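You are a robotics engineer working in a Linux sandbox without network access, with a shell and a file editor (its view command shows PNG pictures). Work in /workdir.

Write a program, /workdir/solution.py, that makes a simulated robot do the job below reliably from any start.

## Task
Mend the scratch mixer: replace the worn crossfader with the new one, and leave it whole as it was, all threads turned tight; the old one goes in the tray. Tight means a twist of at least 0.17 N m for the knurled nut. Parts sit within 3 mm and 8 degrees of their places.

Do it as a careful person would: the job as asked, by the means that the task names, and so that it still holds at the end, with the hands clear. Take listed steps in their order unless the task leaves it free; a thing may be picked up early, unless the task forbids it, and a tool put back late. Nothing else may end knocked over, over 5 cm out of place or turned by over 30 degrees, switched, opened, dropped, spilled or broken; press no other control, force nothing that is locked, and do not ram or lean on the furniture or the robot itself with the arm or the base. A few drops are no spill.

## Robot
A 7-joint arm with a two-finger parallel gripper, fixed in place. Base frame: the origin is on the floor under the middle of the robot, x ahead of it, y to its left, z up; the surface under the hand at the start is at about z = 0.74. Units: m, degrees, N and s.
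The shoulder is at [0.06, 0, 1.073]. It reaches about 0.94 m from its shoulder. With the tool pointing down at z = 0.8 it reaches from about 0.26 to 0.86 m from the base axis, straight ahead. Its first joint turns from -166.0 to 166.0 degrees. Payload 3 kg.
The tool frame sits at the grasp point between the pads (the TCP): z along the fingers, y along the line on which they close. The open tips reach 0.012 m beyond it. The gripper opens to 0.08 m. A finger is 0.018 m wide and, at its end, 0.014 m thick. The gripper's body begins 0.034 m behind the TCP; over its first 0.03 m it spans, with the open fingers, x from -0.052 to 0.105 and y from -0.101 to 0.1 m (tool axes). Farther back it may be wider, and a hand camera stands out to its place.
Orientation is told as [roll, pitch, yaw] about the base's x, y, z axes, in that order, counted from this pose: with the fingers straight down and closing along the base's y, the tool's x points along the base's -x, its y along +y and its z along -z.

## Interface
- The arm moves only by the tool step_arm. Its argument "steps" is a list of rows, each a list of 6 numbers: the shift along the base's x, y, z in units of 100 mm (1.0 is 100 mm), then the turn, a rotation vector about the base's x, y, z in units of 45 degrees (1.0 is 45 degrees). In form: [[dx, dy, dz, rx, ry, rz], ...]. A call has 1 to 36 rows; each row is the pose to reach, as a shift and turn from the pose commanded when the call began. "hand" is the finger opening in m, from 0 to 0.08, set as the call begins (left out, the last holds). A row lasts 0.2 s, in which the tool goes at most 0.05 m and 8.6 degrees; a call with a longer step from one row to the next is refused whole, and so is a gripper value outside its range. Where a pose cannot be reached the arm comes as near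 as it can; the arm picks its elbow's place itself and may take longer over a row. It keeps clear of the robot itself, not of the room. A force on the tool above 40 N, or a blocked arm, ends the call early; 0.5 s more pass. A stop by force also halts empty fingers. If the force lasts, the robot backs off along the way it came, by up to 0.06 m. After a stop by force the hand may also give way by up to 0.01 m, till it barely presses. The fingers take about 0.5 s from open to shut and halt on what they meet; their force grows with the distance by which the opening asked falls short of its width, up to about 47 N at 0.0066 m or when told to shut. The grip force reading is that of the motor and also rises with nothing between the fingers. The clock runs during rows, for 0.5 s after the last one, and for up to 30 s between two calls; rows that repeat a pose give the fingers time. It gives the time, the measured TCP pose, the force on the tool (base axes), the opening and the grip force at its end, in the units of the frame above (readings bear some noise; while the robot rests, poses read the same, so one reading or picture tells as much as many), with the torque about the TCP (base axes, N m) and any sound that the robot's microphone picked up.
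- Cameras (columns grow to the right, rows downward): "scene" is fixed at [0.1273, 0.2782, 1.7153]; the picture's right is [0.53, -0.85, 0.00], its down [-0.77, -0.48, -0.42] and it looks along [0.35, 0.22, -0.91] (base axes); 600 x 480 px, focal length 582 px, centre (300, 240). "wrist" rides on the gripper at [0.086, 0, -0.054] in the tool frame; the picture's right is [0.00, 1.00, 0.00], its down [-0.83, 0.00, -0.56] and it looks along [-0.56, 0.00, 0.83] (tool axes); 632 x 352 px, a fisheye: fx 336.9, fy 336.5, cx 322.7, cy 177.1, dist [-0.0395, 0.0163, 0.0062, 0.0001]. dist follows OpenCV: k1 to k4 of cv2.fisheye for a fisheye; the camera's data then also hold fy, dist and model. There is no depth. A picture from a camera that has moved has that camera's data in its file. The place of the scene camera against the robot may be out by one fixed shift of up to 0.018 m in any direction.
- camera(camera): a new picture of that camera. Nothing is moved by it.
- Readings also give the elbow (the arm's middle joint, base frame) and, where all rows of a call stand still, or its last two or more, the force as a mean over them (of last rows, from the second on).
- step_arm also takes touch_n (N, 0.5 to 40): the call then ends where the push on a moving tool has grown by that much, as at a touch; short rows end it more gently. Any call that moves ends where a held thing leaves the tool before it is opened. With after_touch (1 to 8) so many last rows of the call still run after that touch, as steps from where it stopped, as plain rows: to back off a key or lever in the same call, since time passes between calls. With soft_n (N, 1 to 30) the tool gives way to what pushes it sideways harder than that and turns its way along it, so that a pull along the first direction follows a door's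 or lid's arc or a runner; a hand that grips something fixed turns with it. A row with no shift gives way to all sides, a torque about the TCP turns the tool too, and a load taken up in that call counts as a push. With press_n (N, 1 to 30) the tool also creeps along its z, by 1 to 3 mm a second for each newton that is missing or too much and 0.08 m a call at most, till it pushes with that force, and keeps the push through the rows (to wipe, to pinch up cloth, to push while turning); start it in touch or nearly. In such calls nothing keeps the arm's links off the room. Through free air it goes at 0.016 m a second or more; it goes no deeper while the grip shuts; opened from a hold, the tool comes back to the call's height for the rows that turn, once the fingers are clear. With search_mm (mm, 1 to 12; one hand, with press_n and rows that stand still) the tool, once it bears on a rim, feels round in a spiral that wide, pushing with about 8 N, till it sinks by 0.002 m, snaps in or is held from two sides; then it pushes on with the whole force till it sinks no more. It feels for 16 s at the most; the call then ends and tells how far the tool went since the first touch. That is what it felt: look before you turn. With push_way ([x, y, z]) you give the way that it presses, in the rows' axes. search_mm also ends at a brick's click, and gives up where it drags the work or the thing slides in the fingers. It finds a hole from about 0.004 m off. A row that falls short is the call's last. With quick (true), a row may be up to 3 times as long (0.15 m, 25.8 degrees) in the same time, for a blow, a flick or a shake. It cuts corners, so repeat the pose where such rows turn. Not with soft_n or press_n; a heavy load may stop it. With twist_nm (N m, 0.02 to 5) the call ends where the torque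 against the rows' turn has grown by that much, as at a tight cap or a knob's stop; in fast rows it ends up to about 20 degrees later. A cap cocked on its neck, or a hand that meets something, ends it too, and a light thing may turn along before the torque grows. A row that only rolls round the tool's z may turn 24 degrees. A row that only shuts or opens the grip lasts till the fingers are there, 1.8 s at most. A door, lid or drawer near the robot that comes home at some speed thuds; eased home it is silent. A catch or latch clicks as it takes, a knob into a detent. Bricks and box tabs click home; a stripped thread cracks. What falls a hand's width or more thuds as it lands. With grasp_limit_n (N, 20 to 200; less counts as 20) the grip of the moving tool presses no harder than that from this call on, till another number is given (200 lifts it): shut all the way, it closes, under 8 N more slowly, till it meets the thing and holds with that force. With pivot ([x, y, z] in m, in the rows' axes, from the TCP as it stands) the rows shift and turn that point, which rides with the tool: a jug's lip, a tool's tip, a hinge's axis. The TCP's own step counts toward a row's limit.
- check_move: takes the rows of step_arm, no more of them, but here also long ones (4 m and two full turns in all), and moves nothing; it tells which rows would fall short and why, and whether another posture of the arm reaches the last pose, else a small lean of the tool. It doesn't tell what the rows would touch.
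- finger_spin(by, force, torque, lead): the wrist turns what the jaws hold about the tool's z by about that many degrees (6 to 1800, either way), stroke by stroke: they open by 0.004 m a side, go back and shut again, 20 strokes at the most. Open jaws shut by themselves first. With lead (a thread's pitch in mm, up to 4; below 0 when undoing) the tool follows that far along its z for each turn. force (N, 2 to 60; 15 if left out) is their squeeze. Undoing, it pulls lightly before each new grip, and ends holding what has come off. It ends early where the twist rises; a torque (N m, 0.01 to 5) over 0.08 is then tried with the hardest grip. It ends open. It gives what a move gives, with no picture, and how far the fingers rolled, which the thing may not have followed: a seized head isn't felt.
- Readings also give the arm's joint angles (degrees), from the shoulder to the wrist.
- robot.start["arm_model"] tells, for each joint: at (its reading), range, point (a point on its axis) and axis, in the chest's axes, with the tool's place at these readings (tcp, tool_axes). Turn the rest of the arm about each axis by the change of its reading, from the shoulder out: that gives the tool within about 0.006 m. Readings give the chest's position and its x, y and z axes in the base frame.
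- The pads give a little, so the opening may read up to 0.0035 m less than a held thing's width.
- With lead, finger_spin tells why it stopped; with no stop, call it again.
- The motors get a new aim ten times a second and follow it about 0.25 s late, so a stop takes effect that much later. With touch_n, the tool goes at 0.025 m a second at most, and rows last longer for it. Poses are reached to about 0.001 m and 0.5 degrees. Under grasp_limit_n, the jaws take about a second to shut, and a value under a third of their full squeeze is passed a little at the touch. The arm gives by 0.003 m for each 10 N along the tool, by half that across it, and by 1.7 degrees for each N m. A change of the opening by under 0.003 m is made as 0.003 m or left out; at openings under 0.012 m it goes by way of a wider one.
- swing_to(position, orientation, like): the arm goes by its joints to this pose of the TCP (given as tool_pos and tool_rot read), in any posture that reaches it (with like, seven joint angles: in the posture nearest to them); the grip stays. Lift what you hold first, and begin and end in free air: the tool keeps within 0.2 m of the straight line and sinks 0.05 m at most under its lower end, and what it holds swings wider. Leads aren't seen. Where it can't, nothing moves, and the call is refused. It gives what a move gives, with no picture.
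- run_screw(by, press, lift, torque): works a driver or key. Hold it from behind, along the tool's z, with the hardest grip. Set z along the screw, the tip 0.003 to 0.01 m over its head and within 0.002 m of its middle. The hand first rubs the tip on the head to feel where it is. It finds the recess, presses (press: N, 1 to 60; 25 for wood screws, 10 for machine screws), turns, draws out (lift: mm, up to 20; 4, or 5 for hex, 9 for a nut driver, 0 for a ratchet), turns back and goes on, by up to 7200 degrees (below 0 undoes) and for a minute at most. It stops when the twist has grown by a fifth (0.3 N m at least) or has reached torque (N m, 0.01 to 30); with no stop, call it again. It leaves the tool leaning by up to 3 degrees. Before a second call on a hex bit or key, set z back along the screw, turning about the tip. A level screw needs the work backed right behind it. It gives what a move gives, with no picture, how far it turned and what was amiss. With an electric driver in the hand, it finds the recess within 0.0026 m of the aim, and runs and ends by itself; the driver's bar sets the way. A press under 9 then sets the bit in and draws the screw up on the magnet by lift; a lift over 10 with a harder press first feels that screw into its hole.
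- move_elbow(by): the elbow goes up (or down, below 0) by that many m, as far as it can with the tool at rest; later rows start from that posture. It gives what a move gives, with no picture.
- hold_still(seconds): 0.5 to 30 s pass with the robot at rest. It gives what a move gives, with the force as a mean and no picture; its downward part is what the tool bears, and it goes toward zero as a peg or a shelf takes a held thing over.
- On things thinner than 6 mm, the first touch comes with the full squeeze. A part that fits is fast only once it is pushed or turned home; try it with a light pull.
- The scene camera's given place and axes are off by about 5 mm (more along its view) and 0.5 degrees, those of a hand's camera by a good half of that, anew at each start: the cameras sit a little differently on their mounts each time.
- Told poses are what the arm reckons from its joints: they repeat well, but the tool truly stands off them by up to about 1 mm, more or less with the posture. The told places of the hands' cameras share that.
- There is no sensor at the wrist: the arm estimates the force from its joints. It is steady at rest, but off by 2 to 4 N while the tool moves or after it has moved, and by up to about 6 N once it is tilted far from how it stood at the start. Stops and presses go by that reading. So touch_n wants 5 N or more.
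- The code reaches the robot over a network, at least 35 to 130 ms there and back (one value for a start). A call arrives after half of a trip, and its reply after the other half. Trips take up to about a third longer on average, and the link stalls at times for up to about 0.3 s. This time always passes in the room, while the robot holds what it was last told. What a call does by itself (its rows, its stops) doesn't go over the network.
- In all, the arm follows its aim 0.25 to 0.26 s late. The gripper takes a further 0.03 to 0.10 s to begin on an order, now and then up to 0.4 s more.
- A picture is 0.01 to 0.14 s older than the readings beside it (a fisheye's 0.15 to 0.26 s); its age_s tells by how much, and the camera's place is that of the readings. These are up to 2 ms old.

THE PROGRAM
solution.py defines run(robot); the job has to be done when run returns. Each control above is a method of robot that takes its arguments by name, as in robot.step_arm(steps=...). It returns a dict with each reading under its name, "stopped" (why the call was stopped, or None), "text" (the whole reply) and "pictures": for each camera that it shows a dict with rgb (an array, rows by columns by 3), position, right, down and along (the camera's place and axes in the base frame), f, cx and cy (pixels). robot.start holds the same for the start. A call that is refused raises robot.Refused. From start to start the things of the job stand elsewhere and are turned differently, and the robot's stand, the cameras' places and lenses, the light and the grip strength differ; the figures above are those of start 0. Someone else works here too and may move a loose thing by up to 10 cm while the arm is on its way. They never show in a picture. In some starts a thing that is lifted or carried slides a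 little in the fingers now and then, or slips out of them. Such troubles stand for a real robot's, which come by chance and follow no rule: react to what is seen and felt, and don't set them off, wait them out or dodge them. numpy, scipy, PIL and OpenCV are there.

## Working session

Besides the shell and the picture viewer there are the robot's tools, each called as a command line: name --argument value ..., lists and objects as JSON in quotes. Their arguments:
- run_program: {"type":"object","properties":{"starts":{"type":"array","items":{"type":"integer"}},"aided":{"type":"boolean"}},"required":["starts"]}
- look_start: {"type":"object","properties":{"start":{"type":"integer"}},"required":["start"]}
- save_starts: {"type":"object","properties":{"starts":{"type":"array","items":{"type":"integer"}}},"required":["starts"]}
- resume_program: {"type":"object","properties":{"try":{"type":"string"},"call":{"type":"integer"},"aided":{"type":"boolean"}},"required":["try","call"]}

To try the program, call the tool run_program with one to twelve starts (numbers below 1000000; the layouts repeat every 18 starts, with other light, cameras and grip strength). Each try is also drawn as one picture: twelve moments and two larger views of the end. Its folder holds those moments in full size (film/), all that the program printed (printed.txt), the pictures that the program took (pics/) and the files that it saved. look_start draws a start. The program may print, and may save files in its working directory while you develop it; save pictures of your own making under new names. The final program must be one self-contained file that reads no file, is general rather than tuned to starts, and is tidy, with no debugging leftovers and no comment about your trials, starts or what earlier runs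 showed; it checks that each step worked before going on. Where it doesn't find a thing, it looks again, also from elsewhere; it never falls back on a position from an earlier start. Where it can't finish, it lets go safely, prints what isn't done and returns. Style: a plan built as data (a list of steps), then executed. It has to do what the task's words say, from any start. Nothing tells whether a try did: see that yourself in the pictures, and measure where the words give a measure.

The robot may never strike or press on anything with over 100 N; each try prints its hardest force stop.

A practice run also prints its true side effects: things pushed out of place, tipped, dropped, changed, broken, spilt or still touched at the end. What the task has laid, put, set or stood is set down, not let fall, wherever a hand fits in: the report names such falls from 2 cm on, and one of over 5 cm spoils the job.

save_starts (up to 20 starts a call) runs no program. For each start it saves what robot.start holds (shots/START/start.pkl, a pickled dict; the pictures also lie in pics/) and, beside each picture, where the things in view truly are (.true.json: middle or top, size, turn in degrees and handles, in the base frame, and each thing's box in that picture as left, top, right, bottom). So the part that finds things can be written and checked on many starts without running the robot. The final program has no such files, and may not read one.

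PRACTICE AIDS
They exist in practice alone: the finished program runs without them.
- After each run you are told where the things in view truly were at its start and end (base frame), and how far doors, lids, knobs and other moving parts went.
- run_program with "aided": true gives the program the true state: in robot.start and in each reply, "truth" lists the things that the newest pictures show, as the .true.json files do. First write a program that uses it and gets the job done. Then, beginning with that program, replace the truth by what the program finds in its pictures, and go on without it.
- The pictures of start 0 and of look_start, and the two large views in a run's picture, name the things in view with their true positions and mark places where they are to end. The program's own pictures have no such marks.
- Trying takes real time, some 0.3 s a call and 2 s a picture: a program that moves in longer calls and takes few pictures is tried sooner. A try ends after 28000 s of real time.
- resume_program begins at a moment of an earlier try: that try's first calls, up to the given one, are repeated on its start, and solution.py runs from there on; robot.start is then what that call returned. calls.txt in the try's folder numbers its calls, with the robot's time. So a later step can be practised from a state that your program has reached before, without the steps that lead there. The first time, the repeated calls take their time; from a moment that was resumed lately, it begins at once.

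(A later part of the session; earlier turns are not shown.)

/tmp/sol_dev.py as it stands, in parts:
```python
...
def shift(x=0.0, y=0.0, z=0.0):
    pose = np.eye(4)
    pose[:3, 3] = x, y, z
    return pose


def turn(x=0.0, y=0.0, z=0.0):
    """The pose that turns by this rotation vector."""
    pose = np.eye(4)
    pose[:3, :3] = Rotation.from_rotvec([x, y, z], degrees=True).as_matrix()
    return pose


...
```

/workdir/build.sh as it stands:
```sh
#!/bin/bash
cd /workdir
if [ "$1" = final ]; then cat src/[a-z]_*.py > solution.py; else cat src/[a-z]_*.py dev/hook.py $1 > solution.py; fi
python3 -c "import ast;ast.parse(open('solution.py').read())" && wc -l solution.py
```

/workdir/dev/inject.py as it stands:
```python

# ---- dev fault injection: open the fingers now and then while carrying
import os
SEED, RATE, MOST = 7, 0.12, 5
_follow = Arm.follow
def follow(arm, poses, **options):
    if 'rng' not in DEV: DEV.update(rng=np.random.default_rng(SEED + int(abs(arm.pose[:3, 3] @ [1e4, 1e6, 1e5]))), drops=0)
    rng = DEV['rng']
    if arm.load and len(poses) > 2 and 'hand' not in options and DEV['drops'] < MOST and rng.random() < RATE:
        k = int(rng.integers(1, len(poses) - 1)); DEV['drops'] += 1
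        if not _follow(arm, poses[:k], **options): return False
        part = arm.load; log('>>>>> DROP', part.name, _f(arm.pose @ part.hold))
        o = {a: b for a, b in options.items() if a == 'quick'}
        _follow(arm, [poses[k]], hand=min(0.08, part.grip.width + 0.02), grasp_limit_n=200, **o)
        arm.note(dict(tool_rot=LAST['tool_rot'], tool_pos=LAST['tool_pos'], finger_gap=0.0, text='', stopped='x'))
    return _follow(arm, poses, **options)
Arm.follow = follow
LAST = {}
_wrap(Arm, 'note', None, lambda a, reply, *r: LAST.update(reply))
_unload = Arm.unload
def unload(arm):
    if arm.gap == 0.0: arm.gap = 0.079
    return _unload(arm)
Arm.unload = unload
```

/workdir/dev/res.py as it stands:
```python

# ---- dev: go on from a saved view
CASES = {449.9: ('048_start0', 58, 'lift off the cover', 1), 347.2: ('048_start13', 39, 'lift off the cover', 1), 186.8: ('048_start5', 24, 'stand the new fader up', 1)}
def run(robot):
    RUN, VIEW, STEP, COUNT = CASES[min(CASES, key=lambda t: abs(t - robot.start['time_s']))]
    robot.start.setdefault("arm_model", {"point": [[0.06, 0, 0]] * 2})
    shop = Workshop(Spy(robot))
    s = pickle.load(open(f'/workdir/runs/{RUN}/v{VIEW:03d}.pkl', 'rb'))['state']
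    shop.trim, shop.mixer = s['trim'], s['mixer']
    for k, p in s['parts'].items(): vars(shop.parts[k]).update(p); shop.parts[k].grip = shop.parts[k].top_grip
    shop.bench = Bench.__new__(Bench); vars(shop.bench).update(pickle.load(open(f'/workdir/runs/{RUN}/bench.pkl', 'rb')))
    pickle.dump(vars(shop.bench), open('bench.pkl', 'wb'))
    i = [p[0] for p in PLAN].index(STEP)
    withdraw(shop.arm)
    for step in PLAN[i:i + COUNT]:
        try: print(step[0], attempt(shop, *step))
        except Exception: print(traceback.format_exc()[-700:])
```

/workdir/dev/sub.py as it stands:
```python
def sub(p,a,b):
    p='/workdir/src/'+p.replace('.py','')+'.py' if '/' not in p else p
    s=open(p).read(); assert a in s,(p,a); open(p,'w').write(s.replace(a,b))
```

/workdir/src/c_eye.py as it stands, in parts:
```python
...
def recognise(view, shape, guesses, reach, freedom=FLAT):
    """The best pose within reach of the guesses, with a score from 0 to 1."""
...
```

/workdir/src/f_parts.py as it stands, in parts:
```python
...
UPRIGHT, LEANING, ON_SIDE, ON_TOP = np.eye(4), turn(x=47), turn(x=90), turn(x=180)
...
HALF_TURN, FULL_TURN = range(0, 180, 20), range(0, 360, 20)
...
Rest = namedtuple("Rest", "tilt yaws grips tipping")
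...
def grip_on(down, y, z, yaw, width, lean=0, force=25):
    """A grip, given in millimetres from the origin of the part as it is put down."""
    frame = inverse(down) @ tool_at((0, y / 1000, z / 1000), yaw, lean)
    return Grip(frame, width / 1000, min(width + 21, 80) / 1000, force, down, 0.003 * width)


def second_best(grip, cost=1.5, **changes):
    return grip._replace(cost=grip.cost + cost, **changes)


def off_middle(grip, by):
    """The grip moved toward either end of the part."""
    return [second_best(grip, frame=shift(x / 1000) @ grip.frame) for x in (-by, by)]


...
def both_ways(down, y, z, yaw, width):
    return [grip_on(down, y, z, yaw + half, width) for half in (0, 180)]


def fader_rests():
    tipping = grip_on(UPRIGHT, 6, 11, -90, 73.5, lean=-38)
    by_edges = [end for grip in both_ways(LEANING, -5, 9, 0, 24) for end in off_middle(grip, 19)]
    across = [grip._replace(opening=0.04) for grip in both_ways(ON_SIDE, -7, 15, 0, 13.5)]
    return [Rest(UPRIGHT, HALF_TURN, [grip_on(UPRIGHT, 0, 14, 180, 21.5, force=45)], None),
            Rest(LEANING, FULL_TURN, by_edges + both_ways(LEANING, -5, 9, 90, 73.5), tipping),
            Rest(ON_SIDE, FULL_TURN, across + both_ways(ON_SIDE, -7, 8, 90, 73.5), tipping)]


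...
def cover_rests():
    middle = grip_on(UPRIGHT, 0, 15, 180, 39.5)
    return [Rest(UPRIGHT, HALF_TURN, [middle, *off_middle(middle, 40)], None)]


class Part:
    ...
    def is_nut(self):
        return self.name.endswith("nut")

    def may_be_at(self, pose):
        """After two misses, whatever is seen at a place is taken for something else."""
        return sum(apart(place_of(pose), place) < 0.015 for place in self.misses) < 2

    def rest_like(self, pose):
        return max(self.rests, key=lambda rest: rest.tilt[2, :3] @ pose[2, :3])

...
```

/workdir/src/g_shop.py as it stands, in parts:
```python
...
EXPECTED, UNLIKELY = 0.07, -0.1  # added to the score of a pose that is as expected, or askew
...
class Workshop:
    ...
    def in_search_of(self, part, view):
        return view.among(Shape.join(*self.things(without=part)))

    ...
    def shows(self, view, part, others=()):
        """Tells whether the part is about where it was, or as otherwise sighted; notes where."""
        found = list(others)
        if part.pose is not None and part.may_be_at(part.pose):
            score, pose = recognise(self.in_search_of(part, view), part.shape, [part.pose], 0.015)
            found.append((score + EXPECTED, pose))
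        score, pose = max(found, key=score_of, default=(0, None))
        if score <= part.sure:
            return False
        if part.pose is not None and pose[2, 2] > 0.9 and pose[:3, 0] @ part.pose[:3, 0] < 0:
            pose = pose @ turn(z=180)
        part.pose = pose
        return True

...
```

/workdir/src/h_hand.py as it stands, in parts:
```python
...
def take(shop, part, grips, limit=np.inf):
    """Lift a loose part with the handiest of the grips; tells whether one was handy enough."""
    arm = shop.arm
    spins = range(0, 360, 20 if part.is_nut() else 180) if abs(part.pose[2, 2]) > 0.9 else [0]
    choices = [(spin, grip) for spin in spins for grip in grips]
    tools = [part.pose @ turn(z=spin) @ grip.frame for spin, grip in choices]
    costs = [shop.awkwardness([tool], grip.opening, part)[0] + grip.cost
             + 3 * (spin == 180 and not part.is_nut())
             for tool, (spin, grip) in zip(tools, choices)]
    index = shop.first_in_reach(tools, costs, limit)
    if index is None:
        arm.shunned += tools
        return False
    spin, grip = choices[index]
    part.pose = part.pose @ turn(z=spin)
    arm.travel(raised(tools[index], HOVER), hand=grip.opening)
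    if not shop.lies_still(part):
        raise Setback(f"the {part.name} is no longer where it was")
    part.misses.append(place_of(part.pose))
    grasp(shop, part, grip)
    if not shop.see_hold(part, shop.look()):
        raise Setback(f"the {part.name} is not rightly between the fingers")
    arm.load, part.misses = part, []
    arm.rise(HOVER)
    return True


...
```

resume_program --try "048_start0" --call 251

```text
start 0: the program ran to its end; ended at 502 s after 41 calls; force stops 0; side effects: none; picture: runs/049_start0/film.png
truly, at the start (base frame, m): scratch mixer middle [0.443, 0.406, 0.781], turned -101.0 degrees; fader cover middle [0.369, 0.42, 0.804], turned -101.0 degrees; fader cap middle [0.369, 0.42, 0.824], turned -101.0 degrees; new crossfader middle [0.658, 0.228, 0.751], turned 13.0 degrees; knurled nut middle [0.378, 0.47, 0.82], turned -101.0 degrees; knurled nut middle [0.359, 0.37, 0.82], turned -101.0 degrees; worn crossfader middle [0.369, 0.42, 0.805], turned -101.0 degrees; scrap tray top [0.471, 0.618, 0.744], turned -100.0 degrees; speaker driver middle [0.435, -0.01, 0.748], turned -90.0 degrees; grille cap middle [0.53, -0.01, 0.75], turned -90.0 degrees; spare part holder middle [0.485, 0.21, 0.747], turned -90.0 degrees; felt ring middle [0.435, -0.09, 0.749], turned -90.0 degrees; scratch mixer channel two gain knob middle [0.512, 0.328, 0.803], turned to 0.0 degrees (shut -140.0, open 140.0); scratch mixer channel two fader middle [0.465, 0.361, 0.801], slid to 0.036 (shut 0.0, open 0.045); ear pad middle [0.625, -0.015, 0.749], turned -90.0 degrees; ear cup middle [0.555, -0.141, 0.753], turned -90.0 degrees
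truly, at the end (base frame, m): scratch mixer middle [0.443, 0.406, 0.781], turned -101.0 degrees; fader cover middle [0.535, 0.09, 0.749], turned 30.0 degrees; fader cap middle [0.454, 0.109, 0.749], turned -30.0 degrees; new crossfader middle [0.594, 0.168, 0.765], turned 170.0 degrees; knurled nut middle [0.374, 0.242, 0.75], turned -147.0 degrees; knurled nut middle [0.594, 0.17, 0.748], turned -136.0 degrees; worn crossfader middle [0.368, 0.421, 0.805], turned -101.0 degrees; scrap tray top [0.471, 0.618, 0.744], turned -100.0 degrees; grille cap middle [0.53, -0.01, 0.75], turned -90.0 degrees; spare part holder middle [0.485, 0.21, 0.747], turned -90.0 degrees; ear pad middle [0.625, -0.015, 0.749], turned -90.0 degrees; speaker driver middle [0.435, -0.01, 0.748], turned -90.0 degrees; felt ring middle [0.435, -0.09, 0.749], turned -90.0 degrees; ear cup middle [0.555, -0.141, 0.753], turned -90.0 degrees; scratch mixer channel two gain knob middle [0.512, 0.328, 0.803], turned to 0.0 degrees (shut -140.0, open 140.0); scratch mixer channel two fader middle [0.464, 0.361, 0.801], slid to 0.036 (shut 0.0, open 0.045)
truly, parts that move: scratch mixer channel two gain knob turns from -140 (shut) to 140 (open) degrees: 0 at the start, 0 to 0 on the way, 0 at the end; scratch mixer channel two fader slides from 0 (shut) to 45 (open) mm: 36 at the start, 36 to 36 on the way, 36 at the end; scratch mixer channel one fader slides from 0 (shut) to 45 (open) mm: 36 at the start, 36 to 36 on the way, 36 at the end; scratch mixer channel one gain knob turns from -140 (shut) to 140 (open) degrees: 0 at the start, 0 to 0 on the way, 0 at the end
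lift off the cover True
```

resume_program --try "048_start13" --call 184

```text
start 13: the program ran to its end; ended at 459 s after 86 calls; force stops 0; side effects: none; picture: runs/050_start13/film.png
truly, at the start (base frame, m): scratch mixer middle [0.676, 0.358, 0.781], turned -84.0 degrees; fader cover middle [0.6, 0.35, 0.804], turned -84.0 degrees; fader cap middle [0.6, 0.35, 0.824], turned -84.0 degrees; new crossfader middle [0.68, 0.113, 0.751], turned 26.0 degrees; knurled nut middle [0.595, 0.401, 0.82], turned -84.0 degrees; knurled nut middle [0.605, 0.3, 0.82], turned -84.0 degrees; worn crossfader middle [0.6, 0.35, 0.805], turned -84.0 degrees; scrap tray top [0.64, 0.564, 0.744], turned -86.0 degrees; scratch mixer channel one fader middle [0.701, 0.401, 0.801], slid to 0.036 (shut 0.0, open 0.045); scratch mixer channel two fader middle [0.709, 0.321, 0.801], slid to 0.036 (shut 0.0, open 0.045)
truly, at the end (base frame, m): scratch mixer middle [0.675, 0.357, 0.781], turned -84.0 degrees; fader cover middle [0.632, 0.179, 0.756], turned -25.0 degrees; fader cap middle [0.536, 0.191, 0.749], turned -30.0 degrees; new crossfader middle [0.556, 0.112, 0.765], turned 11.0 degrees; knurled nut middle [0.638, 0.166, 0.748], turned -89.0 degrees; knurled nut middle [0.556, 0.112, 0.748], turned -85.0 degrees; worn crossfader middle [0.599, 0.35, 0.805], turned -84.0 degrees; scrap tray top [0.64, 0.564, 0.744], turned -86.0 degrees; spare part holder middle [0.756, 0.146, 0.747], turned -122.0 degrees; scratch mixer channel two fader middle [0.708, 0.321, 0.801], slid to 0.036 (shut 0.0, open 0.045); scratch mixer channel two gain knob middle [0.763, 0.302, 0.803], turned to -0.0 degrees (shut -140.0, open 140.0); scratch mixer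 channel one fader middle [0.7, 0.4, 0.801], slid to 0.036 (shut 0.0, open 0.045); grille cap middle [0.68, -0.06, 0.75], turned -90.0 degrees; speaker driver middle [0.585, -0.06, 0.748], turned -90.0 degrees; scratch mixer channel one gain knob middle [0.75, 0.429, 0.803], turned to -0.0 degrees (shut -140.0, open 140.0); ear pad middle [0.775, -0.065, 0.749], turned -90.0 degrees
truly, parts that move: scratch mixer channel one fader slides from 0 (shut) to 45 (open) mm: 36 at the start, 36 to 36 on the way, 36 at the end; scratch mixer channel two fader slides from 0 (shut) to 45 (open) mm: 36 at the start, 36 to 36 on the way, 36 at the end; scratch mixer channel two gain knob turns from -140 (shut) to 140 (open) degrees: 0 at the start, 0 to 0 on the way, -0 at the end; scratch mixer channel one gain knob turns from -140 (shut) to 140 (open) degrees: 0 at the start, 0 to 0 on the way, -0 at the end
lift off the cover: the fingers met something on their way to the cover
lift off the cover: the fingers met something on their way to the cover
lift off the cover: the cover is no longer where it was
lift off the cover: the cover is no longer where it was
lift off the cover: the cover is no longer where it was
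lift off the cover: the cover is no longer where it was
lift off the cover: the cover is no longer where it was
lift off the cover: the cover is no longer where it was
lift off the cover: the cover is no longer where it was
lift off the cover: the cover is no longer where it was
lift off the cover False
```

resume_program --try "048_start5" --call 100

```text
start 5: the program ran to its end; ended at 260 s after 54 calls; force stops 0; side effects: none; picture: runs/051_start5/film.png
truly, at the start (base frame, m): scratch mixer middle [0.583, 0.288, 0.781], turned -89.0 degrees; fader cover middle [0.507, 0.286, 0.804], turned -89.0 degrees; fader cap middle [0.507, 0.286, 0.824], turned -89.0 degrees; new crossfader middle [0.486, 0.094, 0.751], turned 109.0 degrees; knurled nut middle [0.506, 0.337, 0.82], turned -89.0 degrees; knurled nut middle [0.508, 0.235, 0.82], turned -89.0 degrees; worn crossfader middle [0.507, 0.286, 0.805], turned -89.0 degrees; scrap tray top [0.59, 0.522, 0.744], turned -90.0 degrees; scratch mixer channel two fader middle [0.613, 0.249, 0.801], slid to 0.036 (shut 0.0, open 0.045); spare part holder middle [0.585, 0.11, 0.747], turned -90.0 degrees; scratch mixer channel one fader middle [0.611, 0.329, 0.801], slid to 0.036 (shut 0.0, open 0.045); scratch mixer channel two gain knob middle [0.666, 0.226, 0.803], turned to 0.0 degrees (shut -140.0, open 140.0); scratch mixer channel one gain knob middle [0.663, 0.354, 0.803], turned to 0.0 degrees (shut -140.0, open 140.0); speaker driver middle [0.535, -0.11, 0.748], turned -90.0 degrees
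truly, at the end (base frame, m): scratch mixer middle [0.582, 0.288, 0.781], turned -89.0 degrees; fader cover middle [0.506, 0.286, 0.804], turned -89.0 degrees; fader cap middle [0.519, -0.013, 0.749], turned -45.0 degrees; new crossfader middle [0.457, 0.027, 0.765], turned 0.0 degrees; knurled nut middle [0.505, 0.337, 0.82], turned -89.0 degrees; knurled nut middle [0.458, 0.027, 0.748], turned -88.0 degrees; worn crossfader middle [0.506, 0.286, 0.805], turned -89.0 degrees; scrap tray top [0.59, 0.522, 0.744], turned -90.0 degrees; speaker driver middle [0.535, -0.11, 0.748], turned -90.0 degrees; spare part holder middle [0.597, 0.111, 0.747], turned -79.0 degrees; grille cap middle [0.63, -0.11, 0.75], turned -90.0 degrees; scratch mixer channel two fader middle [0.612, 0.248, 0.801], slid to 0.036 (shut 0.0, open 0.045); scratch mixer channel two gain knob middle [0.666, 0.226, 0.803], turned to -0.0 degrees (shut -140.0, open 140.0); ear pad middle [0.725, -0.115, 0.749], turned -90.0 degrees; ear cup middle [0.655, -0.241, 0.753], turned -90.0 degrees; scratch mixer channel one fader middle [0.611, 0.328, 0.801], slid to 0.036 (shut 0.0, open 0.045)
truly, parts that move: scratch mixer channel two fader slides from 0 (shut) to 45 (open) mm: 36 at the start, 36 to 36 on the way, 36 at the end; scratch mixer channel one fader slides from 0 (shut) to 45 (open) mm: 36 at the start, 36 to 36 on the way, 36 at the end; scratch mixer channel two gain knob turns from -140 (shut) to 140 (open) degrees: 0 at the start, 0 to 0 on the way, -0 at the end; scratch mixer channel one gain knob turns from -140 (shut) to 140 (open) degrees: 0 at the start, 0 to 0 on the way, -0 at the end
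stand the new fader up: the fingers met something on their way to the new fader
stand the new fader up True
```

```bash
cd /workdir; grep -v view runs/050_start13/log.txt | head -40 | cut -c1-200
```

```text
[  1  348.3]    x1 {'hand': 0.0755} [613.9, 229.6, 843.7] [-0.1, 0.1, 123.0] F [0.6, 0.5, 0.2] gap 75.7 J 35 28 -13 116 10 36 -107 
[  2  349.6]    x3  [613.7, 229.5, 864.8] [-0.1, 0.1, 123.1] F [0.3, -0.2, -1.3] gap 75.7 J 35 26 -13 116 9 38 -106 
[  2  349.6] ===== lift off the cover
[  3  349.6] chose cost 0.01 (best 0.01) (613.9 229.3 865.0 yaw -114.5 tilt 180.0) wind 0
[  4  351.4]    x5 {'hand': 0.08} [613.5, 229.8, 865.0] [0.0, -0.2, 65.5] F [0.6, 0.0, 1.0] gap 79.6 J 45 27 -23 116 17 39 -54 
[  5  351.4] sightings cover [('0.25', '(633.5 181.5 740.0 yaw 152.8 tilt 0.0)')]
[  5  351.4] shows cover True 0.00 ['0.25', '0.69'] (631.4 175.3 747.9 yaw -24.6 tilt 24.4) 
[  6  351.4] chose cost 17.87 (best 17.87) (670.4 164.3 761.4 yaw -24.6 tilt 155.6) wind 97
[  7  356.2]    x10 {'hand': 0.0605} [670.5, 164.1, 816.1] [24.4, -0.2, 155.2] F [0.3, 0.9, 0.0] gap 60.6 J 32 44 -15 91 -7 62 -131 
[  8  356.2] shows cover True 0.64 [] (629.6 175.2 747.9 yaw -24.6 tilt 24.4) 
[  9  357.5]    x2 {'hand': 0.0605} [669.0, 164.4, 817.3] [24.3, -0.2, 155.2] F [0.0, 1.0, -0.6] gap 60.6 J 32 44 -15 92 -7 62 -131 
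[ 10  359.9]    x19 {'touch_n': 7} [669.1, 164.2, 798.4] [24.1, -0.2, 155.3] F [0.6, 0.5, 0.9] gap 60.6 J 31 46 -14 91 -7 60 -131 stopped in row 9: TOUCH
[ 10  359.9] !!!!! SETBACK the fingers met something on their way to the cover
[ 11  360.9]    x1 {'hand': 0.0766} [669.1, 164.1, 798.7] [24.3, -0.2, 155.3] F [-0.1, -0.3, 1.9] gap 76.6 J 31 46 -14 91 -7 60 -131 
[ 12  362.8]    x6  [668.8, 163.9, 864.9] [24.5, -0.1, 155.4] F [1.0, 0.7, -1.4] gap 76.6 J 32 39 -14 92 -8 66 -131 
[ 13  362.8] chose cost 0.01 (best 0.01) (631.2 178.6 865.0 yaw -119.2 tilt 180.0) wind 0
[ 14  365.2]    x8 {'hand': 0.08} [630.9, 178.3, 864.5] [0.1, 0.2, 60.7] F [1.6, 0.0, 0.0] gap 79.6 J 42 28 -26 116 18 40 -55 
[ 15  365.2] sightings cover []
[ 15  365.2] shows cover True 0.73 ['0.63'] (630.4 175.3 747.9 yaw -24.2 tilt 24.4) 
[ 16  365.2] chose cost 20.29 (best 20.29) (669.5 164.6 761.4 yaw 155.8 tilt 155.6) wind -83
[ 17  370.5]    x12 {'hand': 0.0605} [669.6, 164.4, 816.0] [-24.2, 0.1, -24.2] F [-0.2, 0.1, 0.6] gap 60.6 J 56 55 -45 91 21 64 31 
[ 17  370.5] ELBOW OUT
[ 18  372.0]    move_elbow {'by': 0.3} [669.6, 164.2, 816.3] [-24.4, 0.1, -24.1] F [-0.2, -0.2, -0.8] gap 60.6 J 35 45 -19 92 -4 61 46 out of reach, approached as far as the arm can: row 1
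[ 19  373.0]    x2  [669.5, 164.4, 816.2] [-24.3, 0.1, -24.1] F [-0.3, 0.1, -0.9] gap 60.6 J 35 45 -19 92 -4 61 46 
[ 20  373.0] shows cover True 0.63 [] (630.7 175.1 747.9 yaw 155.5 tilt 24.4) 
[ 21  374.3]    x2 {'hand': 0.0605} [669.6, 164.5, 816.3] [-24.3, 0.6, -24.6] F [-0.1, 0.4, -0.9] gap 60.6 J 35 45 -19 91 -3 62 46 
[ 22  376.8]    x19 {'touch_n': 7} [670.2, 164.8, 798.1] [-24.0, 0.6, -24.6] F [0.2, 0.2, 1.2] gap 60.6 J 35 47 -18 91 -3 60 46 stopped in row 9: TOUCH
[ 22  376.8] !!!!! SETBACK the fingers met something on their way to the cover
[ 23  377.8]    x1 {'hand': 0.0766} [670.3, 164.8, 798.5] [-24.3, 0.7, -24.6] F [0.0, -0.6, 1.1] gap 76.6 J 35 47 -18 91 -3 61 46 
[ 24  379.6]    x6  [669.4, 163.9, 864.9] [-24.3, 0.2, -24.6] F [0.7, 0.9, -0.4] gap 76.6 J 36 40 -20 92 -4 66 45 
[ 25  379.6] chose cost 0.01 (best 0.01) (632.2 178.5 865.0 yaw -119.2 tilt 180.0) wind 0
[ 26  382.0]    x8 {'hand': 0.08} [632.2, 178.7, 865.1] [-0.1, 0.1, 61.0] F [2.5, 0.8, -1.1] gap 79.6 J 13 25 3 116 -2 38 -41 
[ 27  382.0] sightings cover []
[ 27  382.0] shows cover True 0.72 ['0.62'] (630.3 175.3 747.9 yaw 155.4 tilt 24.6) 
[ 28  382.0] chose cost 21.68 (best 21.68) (632.9 181.0 761.6 yaw 155.4 tilt 155.4) wind -86
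[ 29  386.7]    x10 {'hand': 0.0605} [633.0, 180.6, 816.9] [-24.6, -0.1, -24.6] F [-0.4, -0.6, -0.2] gap 60.6 J 38 40 -18 99 -5 59 50 
[ 30  386.7] shows cover False 0.72 [] (630.3 175.3 747.9 yaw 155.4 tilt 24.6) 
[ 30  386.7] !!!!! SETBACK the cover is no longer where it was
[ 31  387.8]    x1 {'hand': 0.0766} [632.9, 180.7, 816.9] [-24.6, 0.0, -24.5] F [-0.4, -0.6, -0.1] gap 76.6 J 38 40 -18 99 -5 59 49 
[ 32  389.6]    x5  [632.6, 180.8, 864.4] [-24.6, 0.0, -24.5] F [0.9, -0.2, -0.8] gap 76.6 J 39 35 -19 100 -6 63 49 
```

```bash
cd /workdir; python3 - <<'E'
exec(open('/workdir/dev/sub.py').read())
sub('f_parts','''    middle = grip_on(UPRIGHT, 0, 15, 180, 39.5)
    return [Rest(UPRIGHT, HALF_TURN, [middle, *off_middle(middle, 40)], None)]
''','''    """Flat, or canted with either long edge on something else."""
    holds = [(UPRIGHT, [grip_on(UPRIGHT, 0, 15, 180, 39.5)])]
    holds += [(turn(x=25 * side), both_ways(turn(x=25 * side), -3.8 * side, 12, 0, 42))
              for side in (-1, 1)]
    return [Rest(tilt, HALF_TURN, grips + off_middle(grips, 40), None) for tilt, grips in holds]
''')
sub('f_parts','''def off_middle(grip, by):
    """The grip moved toward either end of the part."""
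    return [second_best(grip, frame=shift(x / 1000) @ grip.frame) for x in (-by, by)]
''','''def off_middle(grips, by):
    """The grips moved toward either end of the part."""
    return [second_best(grip, frame=shift(x / 1000) @ grip.frame)
            for grip in grips for x in (-by, by)]
''')
sub('f_parts','''    by_edges = [end for grip in both_ways(LEANING, -5, 9, 0, 24) for end in off_middle(grip, 19)]
''','''    by_edges = off_middle(both_ways(LEANING, -5, 9, 0, 24), 19)
''')
sub('h_hand','''    spins = range(0, 360, 20 if part.is_nut() else 180) if abs(part.pose[2, 2]) > 0.9 else [0]
''','''    level = abs(part.rest_like(part.pose).tilt[2, 2]) > 0.99
    spins = range(0, 360, 20 if part.is_nut() else 180) if level else [0]
''')
sub('g_shop','''        found = list(others)
        if part.pose is not None and part.may_be_at(part.pose):
            score, pose = recognise(self.in_search_of(part, view), part.shape, [part.pose], 0.015)
            found.append((score + EXPECTED, pose))
        score, pose = max(found, key=score_of, default=(0, None))
        if score <= part.sure:
            return False
''','''        found = list(others)
        if part.pose is not None:
            score, pose = recognise(self.in_search_of(part, view), part.shape, [part.pose], 0.015)
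            found.append((score + EXPECTED, pose))
        found = [(score, pose) for score, pose in found
                 if score > part.sure and part.may_be_at(pose)]
        if not found:
            return False
        pose = max(found, key=score_of)[1]
''')
E
./build.sh dev/res.py
```

```text
1791 solution.py
```

resume_program --try "048_start13" --call 184

```text
start 13: the program ran to its end; ended at 381 s after 24 calls; force stops 0; side effects: none; picture: runs/052_start13/film.png
truly, at the start (base frame, m): scratch mixer middle [0.676, 0.358, 0.781], turned -84.0 degrees; fader cover middle [0.6, 0.35, 0.804], turned -84.0 degrees; fader cap middle [0.6, 0.35, 0.824], turned -84.0 degrees; new crossfader middle [0.68, 0.113, 0.751], turned 26.0 degrees; knurled nut middle [0.595, 0.401, 0.82], turned -84.0 degrees; knurled nut middle [0.605, 0.3, 0.82], turned -84.0 degrees; worn crossfader middle [0.6, 0.35, 0.805], turned -84.0 degrees; scrap tray top [0.64, 0.564, 0.744], turned -86.0 degrees; scratch mixer channel one fader middle [0.701, 0.401, 0.801], slid to 0.036 (shut 0.0, open 0.045); scratch mixer channel two fader middle [0.709, 0.321, 0.801], slid to 0.036 (shut 0.0, open 0.045)
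truly, at the end (base frame, m): scratch mixer middle [0.675, 0.357, 0.781], turned -84.0 degrees; fader cover middle [0.555, 0.029, 0.749], turned 150.0 degrees; fader cap middle [0.536, 0.191, 0.749], turned -30.0 degrees; new crossfader middle [0.556, 0.112, 0.765], turned 11.0 degrees; knurled nut middle [0.638, 0.166, 0.748], turned -89.0 degrees; knurled nut middle [0.556, 0.112, 0.748], turned -85.0 degrees; worn crossfader middle [0.599, 0.35, 0.805], turned -84.0 degrees; scrap tray top [0.64, 0.564, 0.744], turned -86.0 degrees; speaker driver middle [0.585, -0.06, 0.748], turned -90.0 degrees; grille cap middle [0.68, -0.06, 0.75], turned -90.0 degrees; felt ring middle [0.585, -0.14, 0.749], turned -90.0 degrees; spare part holder middle [0.756, 0.146, 0.747], turned -122.0 degrees; ear pad middle [0.775, -0.065, 0.749], turned -90.0 degrees; ear cup middle [0.705, -0.191, 0.753], turned -90.0 degrees; scratch mixer channel two fader middle [0.708, 0.321, 0.801], slid to 0.036 (shut 0.0, open 0.045); scratch mixer channel two gain knob middle [0.763, 0.302, 0.803], turned to -0.0 degrees (shut -140.0, open 140.0)
truly, parts that move: scratch mixer channel one fader slides from 0 (shut) to 45 (open) mm: 36 at the start, 36 to 36 on the way, 36 at the end; scratch mixer channel two fader slides from 0 (shut) to 45 (open) mm: 36 at the start, 36 to 36 on the way, 36 at the end; scratch mixer channel two gain knob turns from -140 (shut) to 140 (open) degrees: -0 at the start, -0 to -0 on the way, -0 at the end; scratch mixer channel one gain knob turns from -140 (shut) to 140 (open) degrees: -0 at the start, -0 to -0 on the way, -0 at the end
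lift off the cover True
```

```bash
cd /workdir; cp -r src old/src_052; sed -i 's/SEED, RATE, MOST = 7, 0.12, 5/SEED, RATE, MOST = 11, 0.1, 4/' dev/inject.py; ./build.sh dev/inject.py
```

```text
1798 solution.py
```

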